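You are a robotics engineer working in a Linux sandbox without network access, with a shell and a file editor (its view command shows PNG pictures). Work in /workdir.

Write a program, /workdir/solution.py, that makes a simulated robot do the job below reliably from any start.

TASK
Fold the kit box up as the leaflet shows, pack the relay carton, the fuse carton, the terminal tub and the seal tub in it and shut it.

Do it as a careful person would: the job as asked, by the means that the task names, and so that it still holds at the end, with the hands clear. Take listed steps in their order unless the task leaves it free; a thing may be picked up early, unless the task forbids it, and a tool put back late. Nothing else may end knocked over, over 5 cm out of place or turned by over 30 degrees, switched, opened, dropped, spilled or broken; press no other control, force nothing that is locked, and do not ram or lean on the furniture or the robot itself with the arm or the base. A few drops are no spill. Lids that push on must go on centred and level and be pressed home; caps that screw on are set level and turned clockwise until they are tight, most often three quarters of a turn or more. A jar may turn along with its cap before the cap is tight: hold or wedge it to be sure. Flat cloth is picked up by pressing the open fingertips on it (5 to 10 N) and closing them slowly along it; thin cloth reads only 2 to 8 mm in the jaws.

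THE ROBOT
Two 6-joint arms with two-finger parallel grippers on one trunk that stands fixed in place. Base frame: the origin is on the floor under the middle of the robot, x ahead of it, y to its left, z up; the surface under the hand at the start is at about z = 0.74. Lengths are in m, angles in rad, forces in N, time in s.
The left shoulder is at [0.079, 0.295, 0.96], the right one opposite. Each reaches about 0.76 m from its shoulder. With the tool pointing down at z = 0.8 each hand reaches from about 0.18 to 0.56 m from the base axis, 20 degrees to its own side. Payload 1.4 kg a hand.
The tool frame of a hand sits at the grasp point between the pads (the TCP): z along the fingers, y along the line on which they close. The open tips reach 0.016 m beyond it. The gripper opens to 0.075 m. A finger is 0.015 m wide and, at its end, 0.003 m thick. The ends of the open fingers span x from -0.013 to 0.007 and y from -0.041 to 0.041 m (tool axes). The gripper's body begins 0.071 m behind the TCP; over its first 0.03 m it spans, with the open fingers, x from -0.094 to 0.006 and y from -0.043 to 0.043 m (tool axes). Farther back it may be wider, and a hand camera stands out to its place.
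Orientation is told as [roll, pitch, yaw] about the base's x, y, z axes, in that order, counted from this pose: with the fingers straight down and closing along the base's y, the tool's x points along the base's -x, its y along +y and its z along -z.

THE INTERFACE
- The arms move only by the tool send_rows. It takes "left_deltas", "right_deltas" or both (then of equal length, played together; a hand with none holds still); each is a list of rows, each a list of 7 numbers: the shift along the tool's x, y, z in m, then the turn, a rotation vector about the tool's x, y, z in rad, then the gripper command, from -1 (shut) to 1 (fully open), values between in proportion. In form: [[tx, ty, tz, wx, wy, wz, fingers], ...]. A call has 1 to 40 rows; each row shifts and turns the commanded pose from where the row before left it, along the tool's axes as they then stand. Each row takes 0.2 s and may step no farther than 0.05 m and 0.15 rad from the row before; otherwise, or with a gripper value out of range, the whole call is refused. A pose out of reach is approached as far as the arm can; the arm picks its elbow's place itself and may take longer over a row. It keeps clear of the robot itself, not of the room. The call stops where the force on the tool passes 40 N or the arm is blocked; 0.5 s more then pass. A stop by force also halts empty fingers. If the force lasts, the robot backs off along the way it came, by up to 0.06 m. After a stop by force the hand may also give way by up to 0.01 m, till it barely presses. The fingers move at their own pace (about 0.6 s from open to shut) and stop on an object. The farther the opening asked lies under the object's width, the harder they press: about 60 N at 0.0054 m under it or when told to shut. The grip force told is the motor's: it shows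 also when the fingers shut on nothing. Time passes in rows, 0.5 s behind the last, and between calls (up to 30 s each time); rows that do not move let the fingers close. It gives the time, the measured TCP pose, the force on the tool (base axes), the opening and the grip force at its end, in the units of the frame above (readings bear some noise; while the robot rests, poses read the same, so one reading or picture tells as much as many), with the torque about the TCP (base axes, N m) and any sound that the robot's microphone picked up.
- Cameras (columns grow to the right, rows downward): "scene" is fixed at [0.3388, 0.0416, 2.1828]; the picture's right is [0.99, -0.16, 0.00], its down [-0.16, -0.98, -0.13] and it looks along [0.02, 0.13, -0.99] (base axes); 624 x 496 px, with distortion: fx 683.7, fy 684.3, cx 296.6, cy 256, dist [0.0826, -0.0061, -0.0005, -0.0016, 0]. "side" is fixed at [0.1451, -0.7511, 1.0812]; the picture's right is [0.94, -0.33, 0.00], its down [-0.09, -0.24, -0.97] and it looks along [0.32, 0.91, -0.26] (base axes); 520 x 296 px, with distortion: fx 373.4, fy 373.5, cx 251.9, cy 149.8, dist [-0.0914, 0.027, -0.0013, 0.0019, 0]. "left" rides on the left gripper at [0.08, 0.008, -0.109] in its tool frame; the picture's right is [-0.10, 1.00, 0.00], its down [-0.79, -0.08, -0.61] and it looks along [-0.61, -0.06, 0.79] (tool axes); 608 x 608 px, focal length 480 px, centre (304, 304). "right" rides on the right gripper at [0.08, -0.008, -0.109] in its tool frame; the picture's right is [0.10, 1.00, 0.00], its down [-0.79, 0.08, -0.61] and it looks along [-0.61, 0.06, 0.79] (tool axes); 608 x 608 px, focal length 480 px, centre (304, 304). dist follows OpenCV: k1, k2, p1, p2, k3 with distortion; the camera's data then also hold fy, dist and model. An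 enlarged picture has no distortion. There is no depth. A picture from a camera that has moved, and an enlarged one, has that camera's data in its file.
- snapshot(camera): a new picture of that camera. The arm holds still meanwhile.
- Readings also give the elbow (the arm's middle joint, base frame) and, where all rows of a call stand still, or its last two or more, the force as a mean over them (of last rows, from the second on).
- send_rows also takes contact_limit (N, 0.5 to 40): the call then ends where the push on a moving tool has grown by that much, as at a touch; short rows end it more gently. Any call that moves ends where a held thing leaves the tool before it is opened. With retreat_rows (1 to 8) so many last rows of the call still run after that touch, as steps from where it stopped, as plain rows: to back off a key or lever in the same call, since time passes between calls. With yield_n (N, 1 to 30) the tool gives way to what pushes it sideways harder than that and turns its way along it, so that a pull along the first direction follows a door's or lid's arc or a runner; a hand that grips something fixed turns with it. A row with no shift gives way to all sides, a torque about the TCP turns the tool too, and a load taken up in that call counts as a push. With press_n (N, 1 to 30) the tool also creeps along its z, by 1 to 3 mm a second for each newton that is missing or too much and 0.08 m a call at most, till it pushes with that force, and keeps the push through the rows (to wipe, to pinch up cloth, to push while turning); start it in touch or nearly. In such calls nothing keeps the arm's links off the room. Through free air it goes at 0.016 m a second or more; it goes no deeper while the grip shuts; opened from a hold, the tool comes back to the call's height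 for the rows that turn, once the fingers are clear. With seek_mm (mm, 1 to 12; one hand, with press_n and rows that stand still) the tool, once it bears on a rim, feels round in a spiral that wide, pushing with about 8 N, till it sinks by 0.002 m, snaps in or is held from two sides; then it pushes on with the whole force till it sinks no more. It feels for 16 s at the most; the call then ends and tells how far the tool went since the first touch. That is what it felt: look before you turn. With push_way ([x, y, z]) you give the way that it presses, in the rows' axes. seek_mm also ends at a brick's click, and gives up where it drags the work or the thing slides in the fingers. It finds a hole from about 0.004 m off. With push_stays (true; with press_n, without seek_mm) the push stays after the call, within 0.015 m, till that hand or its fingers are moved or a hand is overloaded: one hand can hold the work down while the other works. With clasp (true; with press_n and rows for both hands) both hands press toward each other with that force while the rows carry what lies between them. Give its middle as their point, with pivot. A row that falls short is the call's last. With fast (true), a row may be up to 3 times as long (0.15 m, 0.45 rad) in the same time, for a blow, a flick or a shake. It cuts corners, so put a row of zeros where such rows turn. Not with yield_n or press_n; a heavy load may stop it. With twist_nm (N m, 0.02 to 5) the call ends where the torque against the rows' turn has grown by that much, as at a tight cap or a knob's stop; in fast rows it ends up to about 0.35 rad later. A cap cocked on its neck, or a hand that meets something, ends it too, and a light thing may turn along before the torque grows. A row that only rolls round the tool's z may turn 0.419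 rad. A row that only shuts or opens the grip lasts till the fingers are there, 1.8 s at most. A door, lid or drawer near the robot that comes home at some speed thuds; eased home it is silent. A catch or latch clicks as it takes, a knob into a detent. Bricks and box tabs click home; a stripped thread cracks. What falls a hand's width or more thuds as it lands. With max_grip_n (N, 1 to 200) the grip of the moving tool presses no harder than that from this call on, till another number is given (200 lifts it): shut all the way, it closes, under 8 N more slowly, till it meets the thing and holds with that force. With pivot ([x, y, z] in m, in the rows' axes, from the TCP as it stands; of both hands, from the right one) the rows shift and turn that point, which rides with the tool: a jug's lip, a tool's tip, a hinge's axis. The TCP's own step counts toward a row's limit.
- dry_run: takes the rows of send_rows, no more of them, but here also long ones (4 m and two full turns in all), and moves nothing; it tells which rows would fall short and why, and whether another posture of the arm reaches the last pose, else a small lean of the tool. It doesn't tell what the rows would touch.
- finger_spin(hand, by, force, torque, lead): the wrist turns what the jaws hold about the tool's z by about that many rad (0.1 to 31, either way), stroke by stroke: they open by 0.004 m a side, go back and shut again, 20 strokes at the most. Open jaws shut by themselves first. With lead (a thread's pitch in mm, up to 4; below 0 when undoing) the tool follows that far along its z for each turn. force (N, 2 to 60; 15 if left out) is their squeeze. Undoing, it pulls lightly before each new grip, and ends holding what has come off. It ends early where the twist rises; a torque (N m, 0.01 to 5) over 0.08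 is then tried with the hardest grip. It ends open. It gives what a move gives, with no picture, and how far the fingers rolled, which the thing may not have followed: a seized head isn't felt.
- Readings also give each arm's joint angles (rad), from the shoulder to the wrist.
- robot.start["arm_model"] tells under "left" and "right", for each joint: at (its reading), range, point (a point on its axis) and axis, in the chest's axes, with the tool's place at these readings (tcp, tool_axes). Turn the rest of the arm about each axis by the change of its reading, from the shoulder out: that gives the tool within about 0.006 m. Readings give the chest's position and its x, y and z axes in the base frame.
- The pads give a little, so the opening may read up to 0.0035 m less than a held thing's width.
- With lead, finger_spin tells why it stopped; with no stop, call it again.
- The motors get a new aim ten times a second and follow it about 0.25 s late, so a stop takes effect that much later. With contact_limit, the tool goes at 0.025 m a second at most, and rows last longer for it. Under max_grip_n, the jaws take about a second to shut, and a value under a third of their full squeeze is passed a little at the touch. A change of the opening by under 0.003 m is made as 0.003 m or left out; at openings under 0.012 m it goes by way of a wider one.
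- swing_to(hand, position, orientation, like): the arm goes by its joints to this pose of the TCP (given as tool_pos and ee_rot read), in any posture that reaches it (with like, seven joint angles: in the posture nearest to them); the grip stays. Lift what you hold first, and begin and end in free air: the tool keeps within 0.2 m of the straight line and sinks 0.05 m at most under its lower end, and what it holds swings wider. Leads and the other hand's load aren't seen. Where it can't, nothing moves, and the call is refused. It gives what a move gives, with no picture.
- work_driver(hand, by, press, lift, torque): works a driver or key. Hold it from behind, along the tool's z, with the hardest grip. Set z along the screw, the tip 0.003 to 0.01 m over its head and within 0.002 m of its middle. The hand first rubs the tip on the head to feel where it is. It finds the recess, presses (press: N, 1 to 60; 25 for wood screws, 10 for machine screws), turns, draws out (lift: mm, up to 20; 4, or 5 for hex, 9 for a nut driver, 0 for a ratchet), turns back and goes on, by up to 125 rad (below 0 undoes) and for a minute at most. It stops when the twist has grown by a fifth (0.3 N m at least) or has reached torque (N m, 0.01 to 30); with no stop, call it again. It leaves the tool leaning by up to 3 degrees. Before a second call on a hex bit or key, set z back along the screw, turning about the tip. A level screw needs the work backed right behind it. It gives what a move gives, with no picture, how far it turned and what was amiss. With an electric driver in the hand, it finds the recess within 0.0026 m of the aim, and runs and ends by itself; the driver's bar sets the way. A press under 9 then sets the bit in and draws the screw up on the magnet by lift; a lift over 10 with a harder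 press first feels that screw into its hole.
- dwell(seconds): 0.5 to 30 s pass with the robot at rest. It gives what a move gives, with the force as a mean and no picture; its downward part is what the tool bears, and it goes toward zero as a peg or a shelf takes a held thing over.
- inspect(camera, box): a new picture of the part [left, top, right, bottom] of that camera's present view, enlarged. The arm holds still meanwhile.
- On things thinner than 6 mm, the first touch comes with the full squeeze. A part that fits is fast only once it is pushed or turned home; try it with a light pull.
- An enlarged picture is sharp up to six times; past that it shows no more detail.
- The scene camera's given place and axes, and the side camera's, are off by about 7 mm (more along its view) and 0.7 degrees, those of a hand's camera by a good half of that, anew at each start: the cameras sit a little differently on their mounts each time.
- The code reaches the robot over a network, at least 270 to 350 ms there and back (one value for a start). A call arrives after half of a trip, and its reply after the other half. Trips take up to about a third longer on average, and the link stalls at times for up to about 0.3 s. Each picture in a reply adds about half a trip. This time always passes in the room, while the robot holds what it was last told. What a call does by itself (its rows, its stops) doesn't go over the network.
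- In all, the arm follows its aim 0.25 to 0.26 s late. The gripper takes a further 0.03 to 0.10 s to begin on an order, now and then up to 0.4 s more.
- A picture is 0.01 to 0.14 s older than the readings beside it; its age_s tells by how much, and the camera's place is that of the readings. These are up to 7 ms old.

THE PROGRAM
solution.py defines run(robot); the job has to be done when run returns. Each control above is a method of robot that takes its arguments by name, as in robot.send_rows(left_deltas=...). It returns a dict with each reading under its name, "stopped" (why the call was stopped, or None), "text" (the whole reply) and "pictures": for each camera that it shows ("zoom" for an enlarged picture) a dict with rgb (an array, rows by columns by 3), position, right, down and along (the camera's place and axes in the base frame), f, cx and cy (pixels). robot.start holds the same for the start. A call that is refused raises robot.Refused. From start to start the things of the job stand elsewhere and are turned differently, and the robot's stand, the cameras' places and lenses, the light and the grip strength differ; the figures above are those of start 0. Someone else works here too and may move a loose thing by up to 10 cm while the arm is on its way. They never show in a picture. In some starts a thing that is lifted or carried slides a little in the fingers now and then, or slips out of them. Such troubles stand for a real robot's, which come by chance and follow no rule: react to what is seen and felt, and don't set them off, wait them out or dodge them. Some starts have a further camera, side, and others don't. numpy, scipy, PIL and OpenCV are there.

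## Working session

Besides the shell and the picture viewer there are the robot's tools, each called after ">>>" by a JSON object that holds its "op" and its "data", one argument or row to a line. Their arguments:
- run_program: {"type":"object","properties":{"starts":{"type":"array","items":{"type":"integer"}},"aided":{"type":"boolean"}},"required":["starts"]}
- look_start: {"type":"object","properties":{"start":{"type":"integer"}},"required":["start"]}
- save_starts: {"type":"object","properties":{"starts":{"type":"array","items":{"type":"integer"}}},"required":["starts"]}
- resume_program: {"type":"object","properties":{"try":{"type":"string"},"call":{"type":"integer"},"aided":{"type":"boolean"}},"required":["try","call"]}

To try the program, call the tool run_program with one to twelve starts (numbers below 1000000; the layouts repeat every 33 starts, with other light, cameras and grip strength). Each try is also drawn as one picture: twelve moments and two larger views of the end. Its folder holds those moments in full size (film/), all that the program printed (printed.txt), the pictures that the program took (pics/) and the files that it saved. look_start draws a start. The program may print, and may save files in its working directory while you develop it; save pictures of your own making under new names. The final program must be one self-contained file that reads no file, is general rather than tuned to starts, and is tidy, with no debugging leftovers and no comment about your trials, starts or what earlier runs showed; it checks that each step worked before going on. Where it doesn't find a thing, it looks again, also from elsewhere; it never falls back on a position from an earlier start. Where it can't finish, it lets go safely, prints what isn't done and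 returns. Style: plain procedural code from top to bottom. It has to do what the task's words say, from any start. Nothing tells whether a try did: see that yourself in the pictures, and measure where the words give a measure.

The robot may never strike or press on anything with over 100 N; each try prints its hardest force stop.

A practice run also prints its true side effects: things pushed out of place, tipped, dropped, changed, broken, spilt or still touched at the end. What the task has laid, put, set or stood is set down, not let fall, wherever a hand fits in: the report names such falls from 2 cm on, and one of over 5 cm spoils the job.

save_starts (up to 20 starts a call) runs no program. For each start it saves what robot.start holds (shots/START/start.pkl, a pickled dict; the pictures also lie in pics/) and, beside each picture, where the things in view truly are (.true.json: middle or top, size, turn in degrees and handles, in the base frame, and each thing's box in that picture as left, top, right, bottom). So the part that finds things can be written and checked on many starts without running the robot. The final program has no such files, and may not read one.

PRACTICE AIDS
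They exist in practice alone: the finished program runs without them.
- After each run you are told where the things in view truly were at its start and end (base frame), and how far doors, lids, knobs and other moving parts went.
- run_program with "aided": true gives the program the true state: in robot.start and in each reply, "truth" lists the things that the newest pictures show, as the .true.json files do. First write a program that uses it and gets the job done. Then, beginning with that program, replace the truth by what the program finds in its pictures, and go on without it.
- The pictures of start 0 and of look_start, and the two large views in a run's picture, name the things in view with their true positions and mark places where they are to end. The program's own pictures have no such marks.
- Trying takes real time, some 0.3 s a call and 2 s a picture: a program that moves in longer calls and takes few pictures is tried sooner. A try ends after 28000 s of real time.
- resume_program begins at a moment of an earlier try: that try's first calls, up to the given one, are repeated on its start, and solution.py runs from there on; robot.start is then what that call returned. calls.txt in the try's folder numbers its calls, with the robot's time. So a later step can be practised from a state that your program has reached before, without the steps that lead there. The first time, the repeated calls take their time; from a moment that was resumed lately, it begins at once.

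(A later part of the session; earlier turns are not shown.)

```bash
cd /workdir && ls && wc -l dev/*.py tools/*
```

```text
dev
pics
runs
shots
solution.py
start0
tools
view
   83 dev/box.py
   29 dev/clash.py
  722 dev/core.py
   83 dev/dbg.py
   23 dev/exp.py
   57 dev/fake.py
   48 dev/kin.py
  261 dev/steps.py
   31 tools/col.py
   20 tools/fric.py
    9 tools/fric2.py
   25 tools/geo.py
   34 tools/hid.py
   30 tools/holder.py
   19 tools/kfit.py
   15 tools/kinfit.py
    2 tools/last.sh
   21 tools/meet.py
   11 tools/mont.py
   22 tools/plans.py
   46 tools/pnp.py
   20 tools/probes.py
   19 tools/prof.py
   15 tools/rect.py
    5 tools/reh.py
   18 tools/sheet.py
   20 tools/tips.py
 1688 total
```

```bash
cd /workdir && cat dev/core.py
```

```text
import collections
import types
import cv2
import numpy as np
from scipy.ndimage import map_coordinates
from scipy.spatial import cKDTree
from scipy.spatial.transform import Rotation

S = types.SimpleNamespace()
HANDS = ('left', 'right')
TABLE = 0.74
MM = 0.001
DEG = np.pi / 180


class Unfinished(Exception):
    """A step could not be done."""


# ---------------------------------------------------------------- poses

def rx(a):
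    c, s = np.cos(a), np.sin(a)
    return np.array([[1, 0, 0], [0, c, -s], [0, s, c]])


def ry(a):
    c, s = np.cos(a), np.sin(a)
    return np.array([[c, 0, s], [0, 1, 0], [-s, 0, c]])


def rz(a):
    c, s = np.cos(a), np.sin(a)
    return np.array([[c, -s, 0], [s, c, 0], [0, 0, 1]])


def rotmat(v):
    return cv2.Rodrigues(np.array(v, float))[0]


def rotvec(R):
    return Rotation.from_matrix(R).as_rotvec()


def frame(R=np.eye(3), p=(0, 0, 0)):
    M = np.eye(4)
    M[:3, :3], M[:3, 3] = R, p
    return M


def inv(M):
    return frame(M[:3, :3].T, -M[:3, :3].T @ M[:3, 3])


def apply(M, p):
    return np.asarray(p, float) @ M[:3, :3].T + M[:3, 3]


def shifted(M, d):
    return frame(M[:3, :3], M[:3, 3] + d)


def between(A, B, s):
    turn = rotvec(A[:3, :3].T @ B[:3, :3])
    return frame(A[:3, :3] @ rotmat(s * turn), A[:3, 3] + s * (B[:3, 3] - A[:3, 3]))


def apart(A, B):
    return np.linalg.norm(A[:3, 3] - B[:3, 3]), np.linalg.norm(rotvec(A[:3, :3].T @ B[:3, :3]))


def unit(v):
    return v / np.maximum(np.linalg.norm(v, axis=-1, keepdims=True), 1e-12)


def wrap(a):
    return (a + np.pi) % (2 * np.pi) - np.pi


# ---------------------------------------------------------------- the arms
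# Joint angles count from "upper arm upright, forearm level, tool down", alike for both arms.

DOWN = np.diag([-1.0, 1, -1])
SHOULDER = {'left': np.array([0.06, 0.3, 0.96]), 'right': np.array([0.06, -0.3, 0.96])}
Q_LOW = np.array([-2.0, -1.535, -1.535, -3.106, -1.535, -2.059])
Q_HIGH = np.array([2.0, 2.059, 1.483, -0.035, 1.535, 2.059]) + [0, 0, 0, 0, 0, 0]
UPPER, FORE = 0.264, np.hypot(0.245, 0.06)
WRIST_TO_TCP = np.array([-0.044, 0, -0.1663])
FRICTION_LAG = np.array([0.004, 0.013, 0.008, 0.005, 0.008, 0.006])
STIFFNESS = np.array([72.0, 75, 70, 8.7, 9, 9])
PLAY = 0.003
TIP = frame(p=(0.001, 0, 0.016))


def links(hand, q):
    """Tool pose, and a point and the axis of each joint."""
    R1 = rz(q[0])
    p2 = SHOULDER[hand] + R1 @ [0.02, 0, 0]
    p3 = p2 + R1 @ ry(q[1]) @ [0, 0, UPPER]
    p4 = p3 + R1 @ ry(q[1] + q[2]) @ [0.245, 0, 0.06]
    R4 = R1 @ ry(q[1] + q[2] + q[3])
    wrist = p4 + R4 @ [0, 0, -0.074]
    R6 = R4 @ rx(-q[4]) @ rz(-q[5])
    points = np.array([SHOULDER[hand], p2, p3, p4, wrist, wrist])
    axes = np.array([R1[:, 2], R1[:, 1], R1[:, 1], R1[:, 1], -R4[:, 0], -R6[:, 2]])
    return frame(R6 @ DOWN, wrist + R6 @ WRIST_TO_TCP), points, axes


def fk(hand, q):
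    return links(hand, q)[0]


def ik(hand, M):
    R6 = M[:3, :3] @ DOWN
    w = M[:3, 3] - R6 @ WRIST_TO_TCP - SHOULDER[hand]
    q1 = np.arctan2(w[1], w[0])
    L = rz(-q1) @ R6
    pitch, side, roll = np.arctan2(L[0, 2], L[2, 2]), np.arcsin(np.clip(L[1, 2], -1, 1)), -np.arctan2(L[1, 0], L[1, 1])
    x, z = np.hypot(w[0], w[1]) - 0.02 + 0.074 * np.sin(pitch), w[2] + 0.074 * np.cos(pitch)
    d = np.hypot(x, z)
    q2 = np.arctan2(x, z) - np.arccos(np.clip((UPPER ** 2 + d * d - FORE ** 2) / (2 * UPPER * d), -1, 1))
    elbow = np.arccos(np.clip((UPPER ** 2 + FORE ** 2 - d * d) / (2 * UPPER * FORE), -1, 1))
    q3 = np.pi - elbow - np.arctan2(0.245, 0.06)
    return np.array([q1, q2, q3, pitch - q2 - q3, side, roll])


def push_torques(hand, q, force):
    """The joint torques with which the fingertips push with this force."""
    M, points, axes = links(hand, q)
    return np.cross(axes, apply(M, TIP[:3, 3]) - points) @ force


def weight_torques(hand, q):
    M, points, axes = links(hand, q)
    centres = np.array([(points[1] + points[2]) / 2, (points[2] + points[3]) / 2, points[3], points[4],
                        apply(M, [-0.044, 0, -0.1])])
    loads = 9.8 * np.array([1.5, 1.0, 0.45, 0.35, 0.8])
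    moments = [loads[max(j - 1, 0):] @ (centres[max(j - 1, 0):] - points[j]) for j in range(6)]
    return np.array([m[0] * a[1] - m[1] * a[0] for m, a in zip(moments, axes)])


# ---------------------------------------------------------------- the blank (mm; +y points to the lid)

def mirrored(outline):
    return [(-x, y) for x, y in outline[::-1]]


def both_halves(outline):
    return outline + mirrored(outline)


CARD = 0.003
SIDE = [(86.5, -63.2), (129.3, -63.2), (129.3, 63.2), (86.5, 63.2)]
FRONT_EAR = [(89.3, -63.2), (89.3, -118), (117.3, -118), (127.2, -98.4), (127.2, -63.2)]
BACK_EAR = [(89.3, 63.2), (127.2, 63.2), (127.2, 93.8), (117.3, 113.4), (89.3, 113.4)]
WING = [(82.2, 116), (88.5, 117.3), (95.5, 121.8), (103, 129.7), (110, 141), (116.6, 154.2), (116.6, 212.5), (82.2, 226)]
SLOT = [(29.2, -61.3), (29.2, -56.8), (65.6, -56.8), (65.6, -61.3)]
PANELS = {  # parent, a point of the crease, its axis, outline
    'base': ('base', (0, 0), (0, 0), both_halves([(86.5, -66.5), (86.5, 66.5)])),
    'rside': ('base', (86.5, 0), (0, -1), SIDE),
    'lside': ('base', (-86.5, 0), (0, 1), mirrored(SIDE)),
    'rfe': ('rside', (0, -63.2), (-1, 0), FRONT_EAR),
    'lfe': ('lside', (0, -63.2), (-1, 0), mirrored(FRONT_EAR)),
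    'rbe': ('rside', (0, 63.2), (1, 0), BACK_EAR),
    'lbe': ('lside', (0, 63.2), (1, 0), mirrored(BACK_EAR)),
    'front': ('base', (0, -66.5), (-1, 0), both_halves([(87.6, -109.5), (87.6, -71), (86.3, -66.5)])),
    'top': ('front', (0, -109.5), (-1, 0), both_halves([(83.4, -116.4), (83.4, -109.5)])),
    'inner': ('top', (0, -116.4), (-1, 0), both_halves([(29.9, -156.2), (31.8, -159.2), (62.8, -159.2),
                                                        (64.9, -156.2), (80.5, -156.2), (83.4, -116.4)])),
    'back': ('base', (0, 66.5), (1, 0), both_halves([(86.2, 66.5), (86.2, 109.8)])),
    'lid': ('back', (0, 109.8), (1, 0), both_halves([(82.2, 109.8), (82.2, 232.7)])),
    'rwing': ('lid', (82.2, 0), (0, -1), WING),
    'lwing': ('lid', (-82.2, 0), (0, 1), mirrored(WING)),
    'flap': ('lid', (0, 232.7), (1, 0), both_halves([(77, 232.7), (65.5, 267.3)])),
}
NAMES = list(PANELS)
PARENT = [NAMES.index(p[0]) for p in PANELS.values()]
CREASE_AT = np.array([(*p[1], 0) for p in PANELS.values()]) * MM
CREASE_AXIS = np.array([(*p[2], 0) for p in PANELS.values()], float)
OUTLINES = [np.array(p[3]) * MM for p in PANELS.values()]
SLOTS = [np.array(SLOT) * MM, np.array(mirrored(SLOT)) * MM]
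CARRIED_BY = np.zeros((len(NAMES), len(NAMES)))
for _i in range(1, len(NAMES)):
    CARRIED_BY[_i] = CARRIED_BY[PARENT[_i]]
    CARRIED_BY[_i, _i] = 1


def panel_frames(B, angles):
    """For each panel, the map from the flat blank to the room."""
    F = [B]
    for i in range(1, len(NAMES)):
        R = rotmat(CREASE_AXIS[i] * angles[i - 1])
        F.append(F[PARENT[i]] @ frame(R, CREASE_AT[i] - R @ CREASE_AT[i]))
    return np.array(F)


def rim_points(step):
    panel, point, normal = [], [], []
    for i, outline in list(enumerate(OUTLINES)) + [(0, slot) for slot in SLOTS]:
        for a, b in zip(outline, np.roll(outline, -1, 0)):
            n = max(1, int(np.linalg.norm(b - a) / step))
            along = unit(b - a)
            for s in (np.arange(n) + 0.5) / n:
                panel.append(i)
                point.append([*(a + s * (b - a)), 0])
                normal.append([along[1], -along[0], 0])
    return np.array(panel), np.array(point), np.array(normal)


RIM_PANEL, RIM_POINT, RIM_NORMAL = rim_points(0.002)


def within(outline, xy):
    a, b = outline[None], np.roll(outline, -1, 0)[None]
    x, y = xy[:, :1], xy[:, 1:2]
    crossing = a[..., 0] + (b[..., 0] - a[..., 0]) * (y - a[..., 1]) / (b[..., 1] - a[..., 1] + 1e-15)
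    return (((a[..., 1] > y) != (b[..., 1] > y)) & (x < crossing)).sum(1) % 2 == 1


def first_hit(F, eye, X):
    """Share of the way from the eye to each point at which card is met (inf: none)."""
    best = np.full(len(X), np.inf)
    for i, outline in enumerate(OUTLINES):
        o, d = apply(inv(F[i]), eye), (X - eye) @ F[i, :3, :3]
        low, high = outline.min(0), outline.max(0)
        for z in (-CARD / 2, 0, CARD / 2):
            s = (z - o[2]) / (d[:, 2] + 1e-12)
            xy = o[:2] + s[:, None] * d[:, :2]
            k = np.nonzero((s > 0) & (s < best) & (xy > low).all(1) & (xy < high).all(1))[0]
            k = k[within(outline, xy[k])]
            if i == 0:
                k = k[~(within(SLOTS[0], xy[k]) | within(SLOTS[1], xy[k]))]
            best[k] = s[k]
    return best


# ---------------------------------------------------------------- what is estimated
# One Gaussian holds the box's pose, its fold angles, the scene camera's error and the arms' errors.

BOX, FOLDS, SCENE = slice(0, 6), slice(6, 20), slice(20, 26)
ARM = {'left': slice(26, 59), 'right': slice(59, 92)}
MOUNT, OFFSET, SAG, SLACK, LENS, WANDER = (slice(0, 6), slice(6, 12), slice(12, 15), slice(15, 21), slice(21, 27),
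                                           slice(27, 33))
WANDER_SIGMA = 0.002


def start_estimate():
    mean, sigma = np.zeros(33), np.zeros(33)
    sigma[MOUNT] = [0.02, 0.02, 0.01, 0.01, 0.01, 0.005]
    sigma[OFFSET] = [0.02, 0.02, 0.02, 0.07, 0.04, 0.06]
    mean[SAG], sigma[SAG] = [0, 0.004, 0.008], [0.002, 0.003, 0.006]
    mean[SLACK], sigma[SLACK] = [0.003, 0.001, 0.001, 0.001, 0.002, 0.0015], 0.0012
    sigma[LENS] = [0.003] * 3 + [0.006] * 3
    sigma[WANDER] = WANDER_SIGMA
    S.x = np.r_[0.4, 0, TABLE + CARD / 2, np.zeros(23), mean, mean]
    S.P = np.diag(np.r_[1, 1, 1e-4, 1e-3, 1e-3, 1, [0.003] * 14, [0.006] * 3 + [0.01] * 3, sigma, sigma] ** 2)


def box_pose(x=None):
    x = S.x if x is None else x
    return frame(rotmat([x[3], x[4], 0]) @ rz(x[5]), x[:3])


def fold(name):
    return S.x[5 + NAMES.index(name)] / DEG


def expect(name, degrees, doubt):
    """Forget what is known of a fold, and expect it about here."""
    i = 5 + NAMES.index(name)
    S.P[i, :] = S.P[:, i] = 0
    S.x[i], S.P[i, i] = degrees * DEG, (doubt * DEG) ** 2


def box_may_have_moved(shift, turn):
    for i, doubt in ((0, shift), (1, shift), (5, turn)):
        S.P[i, i] += doubt ** 2


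def joint_errors(e, hand, q, slack):
    sag = np.r_[0, e[SAG], 0, 0] * weight_torques(hand, q)
    return e[OFFSET] + e[WANDER] + sag - e[SLACK] * slack


def mount(e):
    return frame(rotmat(e[MOUNT][3:]), e[MOUNT][:3])


def tool(hand, x=None):
    """Where the tool truly is."""
    e, q = (S.x if x is None else x)[ARM[hand]], S.q[hand]
    return mount(e) @ fk(hand, q + joint_errors(e, hand, q, S.slack[hand]))


def tip(hand):
    """The tool's frame, moved to the middle between the fingertips."""
    return tool(hand) @ TIP


def joints_for(hand, M, slack=np.zeros(6)):
    """The joint readings that truly put the fingertips at M."""
    e = S.x[ARM[hand]]
    true = ik(hand, inv(mount(e)) @ M @ inv(TIP))
    return true - joint_errors(e, hand, true - e[OFFSET], slack)


def camera_pose(camera, picture, x):
    u, _, v = np.linalg.svd(np.stack([picture['right'], picture['down'], picture['along']], 1))
    told = frame(u @ v, picture['position'])
    if camera == 'scene':
        return told @ frame(rotmat(x[SCENE][3:]), x[SCENE][:3])
    lens = x[ARM[camera]][LENS]
    return tool(camera, x) @ CAMERA_ON_TOOL[camera] @ frame(rotmat(lens[3:]), lens[:3])


def camera_on_tool(side):
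    along = unit(np.array([-0.6092, -0.0596 * side, 0.7908]))
    right = unit(np.cross([0, 0, 1], along)) * -1
    return frame(np.stack([right, np.cross(along, right), along], 1), [0.0801, 0.0078 * side, -0.1092])


CAMERA_ON_TOOL = {'left': camera_on_tool(1), 'right': camera_on_tool(-1)}


def camera_jacobian(camera, picture, x):
    C, J = camera_pose(camera, picture, x), np.zeros((6, len(x)))
    block = SCENE if camera == 'scene' else ARM[camera]
    for i in range(block.start, block.stop):
        moved = x.copy()
        moved[i] += 1e-5
        D = camera_pose(camera, picture, moved)
        W = D[:3, :3] @ C[:3, :3].T
        J[:, i] = np.r_[D[:3, 3] - C[:3, 3], W[2, 1], W[0, 2], W[1, 0]] / 1e-5
    return J


def project(picture, C, X):
    c = (X - C[:3, 3]) @ C[:3, :3]
    z = np.maximum(c[..., 2], 1e-3)
    x, y = c[..., 0] / z, c[..., 1] / z
    if 'dist' in picture:
        k1, k2, p1, p2, k3 = picture['dist']
        r = np.minimum(x * x + y * y, 1.5)
        g = 1 + r * (k1 + r * (k2 + r * k3))
        x, y = x * g + 2 * p1 * x * y + p2 * (r + 2 * x * x), y * g + p1 * (r + 2 * y * y) + 2 * p2 * x * y
    return np.stack([picture['cx'] + picture['f'] * x, picture['cy'] + picture.get('fy', picture['f']) * y], -1) - 0.5


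def fuse(H, residual):
    """Kalman update with residuals that are scaled to unit noise."""
    gain = S.P @ H.T @ np.linalg.inv(H @ S.P @ H.T + np.eye(len(H)))
    S.x = S.x + gain @ residual
    S.P = S.P - gain @ H @ S.P
    S.P = (S.P + S.P.T) / 2


# ---------------------------------------------------------------- pictures

def hues(camera, picture):
    """Smoothed picture, its log red/green and blue/green with the colour cast taken out, and its brightness."""
    image = cv2.GaussianBlur(picture['rgb'].astype(np.float32), (0, 0), 0.8)
    red, blue = (np.log((image[..., k] + 4) / (image[..., 1] + 4)) for k in (0, 2))
    bench = (red < -0.13) & (red > -0.42) & (abs(blue + 0.17) < 0.2) & (image[..., 1] > 55)
    if bench.mean() > 0.08:
        S.cast[camera] = np.median(red[bench]) + 0.25, np.median(blue[bench]) + 0.18, np.median(image[..., 1][bench])
    cast = S.cast.get(camera, (0, 0, 100))
    return image, red - cast[0], blue - cast[1], image[..., 1] / cast[2]


def gripper_parts(width):
    """The gripper as convex lumps of points in the tool's frame."""
    def lump(xs, ys, zs):
        return np.array([(x, y, z) for x in xs for y in ys for z in zs], float)
    parts = [lump((-101, 7), (-44, 44), (-66, -92)), lump((-76, -12), (-32, 32), (-92, -200)),
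             lump((-15, 100), (-22, 22), (-112, -140))]
    cuts = [(16, -5, 2.2), (-12, -30, 7), (-30, -46, 13), (-44, -62, 19), (-57, -96, 27), (-68, -98, 33)]
    for side in (-1, 1):
        inner = side * width / MM / 2
        for pair in zip(cuts, cuts[1:]):
            parts.append(np.vstack([lump((x, 7), (inner, inner + side * thick), (z,)) for z, x, thick in pair]))
    return [part * MM for part in parts]


def hands_mask(camera, picture, C):
    mask = np.zeros(picture['rgb'].shape[:2], np.uint8)
    for hand in HANDS:
        parts = gripper_parts(S.now[hand + '_gripper_width'])
        for part in parts[:1] + parts[3:] if hand == camera else parts:
            X = apply(tool(hand), part)
            depth = (X - C[:3, 3]) @ C[:3, 2]
            if depth.min() > 0.01:
                hull = cv2.convexHull(project(picture, C, X).round().astype(np.int32))
                cv2.fillConvexPoly(mask, hull, 1)
                cv2.polylines(mask, [hull], True, 1, int(2 + 0.004 * picture['f'] / depth.mean()))
    return mask > 0
< truncated lines 396-412 >
...h = cv2.GaussianBlur(np.clip(red, -0.25, 0.25), (0, 0), 1.3)
    n = -unit(np.stack([cv2.Sobel(smooth, -1, 1, 0)[ys, xs], cv2.Sobel(smooth, -1, 0, 1)[ys, xs]], 1))
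    u = np.stack([xs, ys], 1) + 0.5 * n
    keep = ((sample(card.astype(np.float32), u - 3 * n) > 0.5) & (sample(red, u + 3 * n) < -0.08)
            & ~hands_mask(camera, picture, C)[ys, xs] & (u > 4).all(1) & (u < np.array(red.shape[::-1]) - 5).all(1))
    u, n = u[keep][::2], n[keep][::2]
    steps = np.arange(-3, 3.1, 0.5)
    profile = sample(image[..., 0] - image[..., 1] * np.exp(S.cast.get(camera, (0,))[0] - 0.25),
                     u[:, None] + steps[None, :, None] * n[:, None])
    share = ((profile - profile[:, -1:]) / np.maximum(profile[:, :1] - profile[:, -1:], 1)).clip(0, 1)
    return u + (0.5 * share.sum(1) - 3.25)[:, None] * n, n


def outline_in_view(picture, C, F):
    """The box's silhouette: points in the room, their panels, their pixels and their normals in the picture."""
    eye, R = C[:3, 3], F[RIM_PANEL, :3, :3]
    X = np.einsum('nij,nj->ni', R, RIM_POINT) + F[RIM_PANEL, :3, 3]
    N, Z = np.einsum('nij,nj->ni', R, RIM_NORMAL), R[:, :, 2]
    view = eye - X
    X = X - Z * (CARD / 2 * np.sign((view * Z).sum(1) * (view * N).sum(1)))[:, None]
    along = np.cross(Z, N)
    out = unit(np.cross(along, view))
    out *= np.sign((out * N).sum(1))[:, None]
    u = project(picture, C, X)
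    size = np.array(picture['rgb'].shape[1::-1])
    k = np.nonzero((u > -80).all(1) & (u < size + 80).all(1) & (-view @ C[:3, 2] > 0.03))[0]
    k = k[np.isinf(first_hit(F, eye, X[k] + 0.0005 * out[k]))]
    n = unit(project(picture, C, X[k] + MM * along[k]) - u[k])[:, ::-1] * [1, -1]
    n *= np.sign(((project(picture, C, X[k] + MM * out[k]) - u[k]) * n).sum(1))[:, None]
    return X[k], RIM_PANEL[k], u[k], n


def edge_rows(picture, C, F, X, panel, n, J_camera):
    """How far each edge point moves along its normal with each estimated figure."""
    g = np.stack([((project(picture, C, X + 1e-5 * e) - project(picture, C, X)) * n).sum(1) / 1e-5 for e in np.eye(3)], 1)
    H = -np.c_[g, np.cross(X - C[:3, 3], g)] @ J_camera
    H[:, BOX] = np.c_[g, np.cross(X - F[0, :3, 3], g)]
    for i in range(1, len(NAMES)):
        arm = X - apply(F[i], CREASE_AT[i])
        H[:, 5 + i] = CARRIED_BY[panel, i] * (np.cross(arm, g) @ (F[i, :3, :3] @ CREASE_AXIS[i]))
    return H


def match_view(camera, picture, edges, x, reaches):
    """Pull the estimate onto the edges of one picture. Gives it, its covariance and the share of edges explained."""
    points, normals = edges
    prior = np.linalg.inv(S.P + 1e-14 * np.eye(len(x)))
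    J_camera = camera_jacobian(camera, picture, x)
    info, good = prior, np.zeros(len(points))
    for reach in reaches:
        C, F = camera_pose(camera, picture, x), panel_frames(box_pose(x), x[FOLDS])
        X, panel, u, n = outline_in_view(picture, C, F)
        if len(X) < 5 or len(points) < 5:
            return x, S.P, 0.0
        pixel = picture['f'] * MM / ((X - C[:3, 3]) @ C[:3, 2])
        bend = 2 * max(reach, 3) * np.median(pixel)
        far, k = cKDTree(np.c_[u, bend * n]).query(np.c_[points, bend * normals])
        miss = ((points - u[k]) * n[k]).sum(1)
        scale = np.maximum(reach * pixel[k], 1.0)
        near = far < 2.5 * scale + 1.5 * pixel[k] + 0.2 * bend
        H = edge_rows(picture, C, F, X, panel, n, J_camera)[k]
        noise = (0.4 ** 2 + (0.25 * pixel[k]) ** 2 + (0.15 * scale) ** 2) * (4 + 4 * pixel[k])
        step = np.zeros(len(x))
        for _ in range(3):
            good = near / (1 + ((miss - H @ step) / scale) ** 2) ** 2
            info = prior + (H.T * (good / noise)) @ H
            step = np.linalg.solve(info, (H.T * (good / noise)) @ miss + prior @ (S.x - x))
        x = x + step
    P = np.linalg.inv(info)
    return x, (P + P.T) / 2, good.mean()


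def absorb(camera, picture, reach=6.0, tries=1, least=0.45):
    """Update the estimate from a picture; reach is how far (mm) its edges may lie from where they are expected."""
    edges = card_edges(camera, picture, camera_pose(camera, picture, S.x))
    reaches = list(np.geomspace(reach, 1.0, max(3, int(3.5 * np.log(reach))))) + [0.8, 0.8]
    best = None
    for k in range(tries):
        guess = S.x if k == 0 else S.rng.multivariate_normal(S.x, S.P, check_valid='ignore')
        result = match_view(camera, picture, edges, guess, reaches)
        best = result if best is None or result[2] > best[2] else best
        if best[2] > 0.75:
            break
    S.last_fit = best[2], len(edges[0])
    if best[2] < least:
        return False
    S.x, S.P = best[:2]
    return True


def take(camera):
    reply = S.robot.snapshot(camera=camera)
    note(reply)
    return reply['pictures'][camera]


def take_close(centre, radius):
    """An enlarged picture from the scene camera of the place about a point."""
    whole = S.scene
    C = camera_pose('scene', whole, S.x)
    u = project(whole, C, np.asarray(centre, float))
    half = radius * whole['f'] / np.linalg.norm(centre - C[:3, 3])
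    size = np.array(whole['rgb'].shape[1::-1])
    half = np.minimum(half * size / size.min(), size / 2)
    u = np.clip(u, half, size - half)
    reply = S.robot.inspect(camera='scene', box=[int(v) for v in np.r_[u - half, u + half]])
    note(reply)
    return reply['pictures']['zoom']


def look(camera, reach=6.0, tries=1):
    picture = take_close(apply(box_pose(), [0, 0.05, 0]), 0.23) if camera == 'scene' else take(camera)
    return absorb(camera, picture, reach, tries)


def plan_view(camera, picture, z, centre, radius, step):
    """Pixels of a level square at height z; rows run along y and columns along x."""
    ticks = np.arange(-radius, radius, step)
    X = np.stack([*np.meshgrid(centre[0] + ticks, centre[1] + ticks), np.full((len(ticks),) * 2, z)], -1)
    return project(picture, camera_pose(camera, picture, S.x), X).astype(np.float32), X


def search_blank(picture):
    """Find the flat blank anywhere on the bench. Gives how well it fits, from 0 to 1."""
    step, half = 0.003, 95
    _, red, blue, light = hues('scene', picture)
    vote = card_mask(red, blue, light) * 1.0 - ((red < -0.12) & (light > 0.4))
    u, X = plan_view('scene', picture, TABLE, (0.42, 0), 0.66, step)
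    votes = cv2.remap(vote.astype(np.float32), u, None, cv2.INTER_LINEAR)
    best = (-np.inf,)
    for yaw in np.arange(-180, 180, 3) * DEG:
        shape = np.zeros((2 * half + 1,) * 2, np.float32)
        for outline in OUTLINES:
            cv2.fillPoly(shape, [(outline @ rz(yaw)[:2, :2].T / step + half).round().astype(np.int32)], 1)
        shape = 2 * shape - cv2.dilate(shape, np.ones((11, 11)))
        _, score, _, at = cv2.minMaxLoc(cv2.matchTemplate(votes, shape / abs(shape).sum(), cv2.TM_CCORR))
        best = max(best, (score, yaw, *X[at[1] + half, at[0] + half, :2]))
    for i, value, doubt in ((0, best[2], 0.02), (1, best[3], 0.02), (5, best[1], 0.1)):
        S.P[i, :] = S.P[:, i] = 0
        S.x[i], S.P[i, i] = value, doubt ** 2
    return best[0]


def absorb_fingertips(hand, picture):
    """Tie the hand camera to the open fingertips that it sees."""
    image = cv2.GaussianBlur(picture['rgb'].astype(np.float32).max(2), (0, 0), 0.8)
    rows, residual = [], []
    for side in (-1, 1):
        corner = np.array([0.0063, side * (S.now[hand + '_gripper_width'] / 2 + 0.0011), 0.0154])

        def pixel(lens):
            return project(picture, CAMERA_ON_TOOL[hand] @ frame(rotmat(lens[3:]), lens[:3]), corner)
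        lens = S.x[ARM[hand]][LENS]
        left, top = (pixel(np.zeros(6)) - [60, 55]).astype(int)
        window = image[top:top + 130, left:left + 120]
        level = (np.percentile(window, 8) + np.percentile(window, 70)) / 2
        dark = cv2.morphologyEx((window < level).astype(np.uint8), cv2.MORPH_OPEN, np.ones((3, 3)))
        _, labels, stats, _ = cv2.connectedComponentsWithStats(dark)
        ys, xs = np.nonzero(labels == 1 + stats[1:, cv2.CC_STAT_AREA].argmax())
        if not 5 < ys.min() < 110 or not 15 < (ys == ys.min() + 20).sum() < 40:
            return False
        seen = np.array([left + xs[ys < ys.min() + 4].mean(), top + ys.min()])
        H = np.zeros((2, len(S.x)))
        H[:, ARM[hand]][:, LENS] = np.stack([(pixel(lens + 1e-5 * e) - pixel(lens)) / 1e-5 for e in np.eye(6)], 1)
        rows.append(H / 0.6)
        residual.append((seen - pixel(lens)) / 0.6)
    H, residual = np.vstack(rows), np.concatenate(residual)
    if residual @ np.linalg.solve(H @ S.P @ H.T + np.eye(4), residual) > 25:
        return False
    fuse(H, residual)
    return True


# ---------------------------------------------------------------- moving

def told_pose(reply, hand):
    return frame(Rotation.from_euler('xyz', reply[hand + '_ee_rot']).as_matrix() @ DOWN, reply[hand + '_tool_pos'])


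def note(reply):
    """Take over the readings of a reply."""
    if 'left_tool_pos' not in reply:
        return
    S.now = reply
    for hand in HANDS:
        q = ik(hand, told_pose(reply, hand))
        moved = q - S.q[hand]
        S.q[hand] = q
        S.slack[hand] = np.clip(S.slack[hand] + moved / PLAY, -1, 1)
        keep = np.exp(-abs(moved).sum() / 0.5)
        i = np.arange(len(S.x))[ARM[hand]][WANDER]
        S.x[i] *= keep
        S.P[i, :] *= keep
        S.P[:, i] *= keep
        S.P[i, i] += (1 - keep ** 2) * WANDER_SIGMA ** 2


def begin(robot):
    S.robot, S.now, S.scene = robot, robot.start, robot.start['pictures']['scene']
    S.rng, S.cast = np.random.default_rng(0), {}
    S.aim = {hand: told_pose(robot.start, hand) for hand in HANDS}
    S.q = {hand: ik(hand, S.aim[hand]) for hand in HANDS}
    S.slack = {hand: np.zeros(6) for hand in HANDS}
    S.goal, S.width = {}, {hand: 75 for hand in HANDS}
    start_estimate()


def play(aims, rest=0, **options):
    """Send each hand through its list of (commanded tool pose, opening). Gives why it was stopped, if it was."""
    tracks = {hand: [] for hand in aims}
    count = max(len(steps) for steps in aims.values())
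    steps = {hand: [(S.aim[hand], 0)] + aims[hand] + aims[hand][-1:] * (count - len(aims[hand])) for hand in aims}
    for k in range(count):
        gaps = [apart(steps[hand][k][0], steps[hand][k + 1][0]) for hand in aims]
        n = int(max(max(d / 0.048, a / 0.14) for d, a in gaps)) + 1
        for hand in aims:
            (A, _), (B, width) = steps[hand][k:k + 2]
            tracks[hand] += [(between(A, B, (i + 1) / n), width) for i in range(n)]
    tracks = {hand: track + track[-1:] * rest for hand, track in tracks.items()}
    for first in range(0, len(next(iter(tracks.values()))), 40):
        rows = {}
        for hand, track in tracks.items():
            rows[hand + '_deltas'] = []
            for M, width in track[first:first + 40]:
                D = inv(S.aim[hand]) @ M
                rows[hand + '_deltas'].append([float(v) for v in (*D[:3, 3], *rotvec(D[:3, :3]), width / 37.5 - 1)])
                S.aim[hand], S.width[hand] = M, width
        reply = S.robot.send_rows(**rows, **options)
        note(reply)
        for hand, track in tracks.items():
            lag = ik(hand, S.aim[hand]) - S.q[hand]
            way = np.array([ik(hand, M) for M, _ in track[first:first + 40]])
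            S.slack[hand] = np.where(np.ptp(way, axis=0) > 0.03, np.clip(lag / FRICTION_LAG * 2, -1, 1), S.slack[hand])
            if reply['stopped'] or hand + ' hand out of reach' in reply['text']:
                S.aim[hand] = told_pose(reply, hand)
        if reply['stopped'] or 'out of reach' in reply['text']:
            return reply['stopped'] or 'out of reach'
    return None


Step = collections.namedtuple('Step', 'pose width force', defaults=[np.zeros(3)])


def present(hand):
    return S.goal.get(hand, Step(tip(hand), S.width[hand]))


def follow(paths, speed=0.15, turn=0.6, rest=1, **options):
    """Lead the fingertips along straight lines through the given steps, making up for the joints' friction and give."""
    count = max(len(path) for path in paths.values())
    corners = {hand: [present(hand)] + path + path[-1:] * (count - len(path)) for hand, path in paths.items()}
    dense = {hand: [] for hand in paths}
    for k in range(count):
        seconds = 0
        for A, B in (c[k:k + 2] for c in corners.values()):
            far, angle = apart(A.pose, B.pose)
            seconds = max(seconds, far / speed, angle / turn, np.linalg.norm(B.force - A.force) / 20,
                          abs(B.width - A.width) / 100)
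        n = int(seconds / 0.2) + 1
        for hand, c in corners.items():
            A, B = c[k:k + 2]
            dense[hand] += [Step(between(A.pose, B.pose, s), A.width + s * (B.width - A.width), A.force + s * (B.force - A.force))
                            for s in np.arange(1, n + 1) / n]
    aims = {}
    for hand, path in dense.items():
        before, lead, aims[hand] = joints_for(hand, corners[hand][0].pose), S.slack[hand].copy(), []
        for step in path:
            q = joints_for(hand, step.pose)
            lead = np.clip(lead + (q - before) / 0.002, -1, 1)
            give = push_torques(hand, q, step.force) / STIFFNESS
            aims[hand].append((fk(hand, q + give + lead * (FRICTION_LAG + S.x[ARM[hand]][SLACK])), np.clip(step.width, 0, 75)))
            before = q
        S.goal[hand] = path[-1]
    stopped = play(aims, rest, **options)
    if stopped:
        for hand in paths:
            del S.goal[hand]
    return stopped


def settle(hands, tolerance=0.0008, rounds=5):
    """Nudge the joints until the fingertips rest at their goals. Gives the largest distance left."""
    for k in range(rounds + 1):
        misses = {hand: apart(tip(hand), present(hand).pose)[0] for hand in hands}
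        aims = {}
        for hand in hands:
            if misses[hand] > tolerance:
                need = joints_for(hand, present(hand).pose, S.slack[hand]) - S.q[hand]
                lag = ik(hand, S.aim[hand]) - S.q[hand]
                way = np.sign(need)
                unstick = np.clip(0.8 * FRICTION_LAG - way * lag, 0, 1.6 * FRICTION_LAG) + (1 - way * S.slack[hand]) * S.x[ARM[hand]][SLACK]
                aims[hand] = [(fk(hand, S.q[hand] + lag + need + way * unstick * (abs(need) > 0.0015)), S.width[hand])]
        if not aims or k == rounds:
            return max(misses.values())
        play(aims, 1)


def set_grip(hand, width, **options):
    S.goal[hand] = present(hand)._replace(width=width)
    return play({hand: [(S.aim[hand], width)]}, **options)


def attitude(camera, lean_to=0.0, lean=0.0):
    """Fingers down with the hand camera towards one bearing, then the hand leant towards another (degrees)."""
    axis = np.array([-np.sin(lean_to * DEG), np.cos(lean_to * DEG), 0])
    return rotmat(axis * lean * DEG) @ rz((camera - 180) * DEG) @ DOWN


def at(x, y, z, R):
    """A fingertip pose over the box: mm in the box's axes, z above the bench."""
    return frame(rz(S.x[5]), [S.x[0], S.x[1], TABLE]) @ frame(R, np.array([x, y, z]) * MM)
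```

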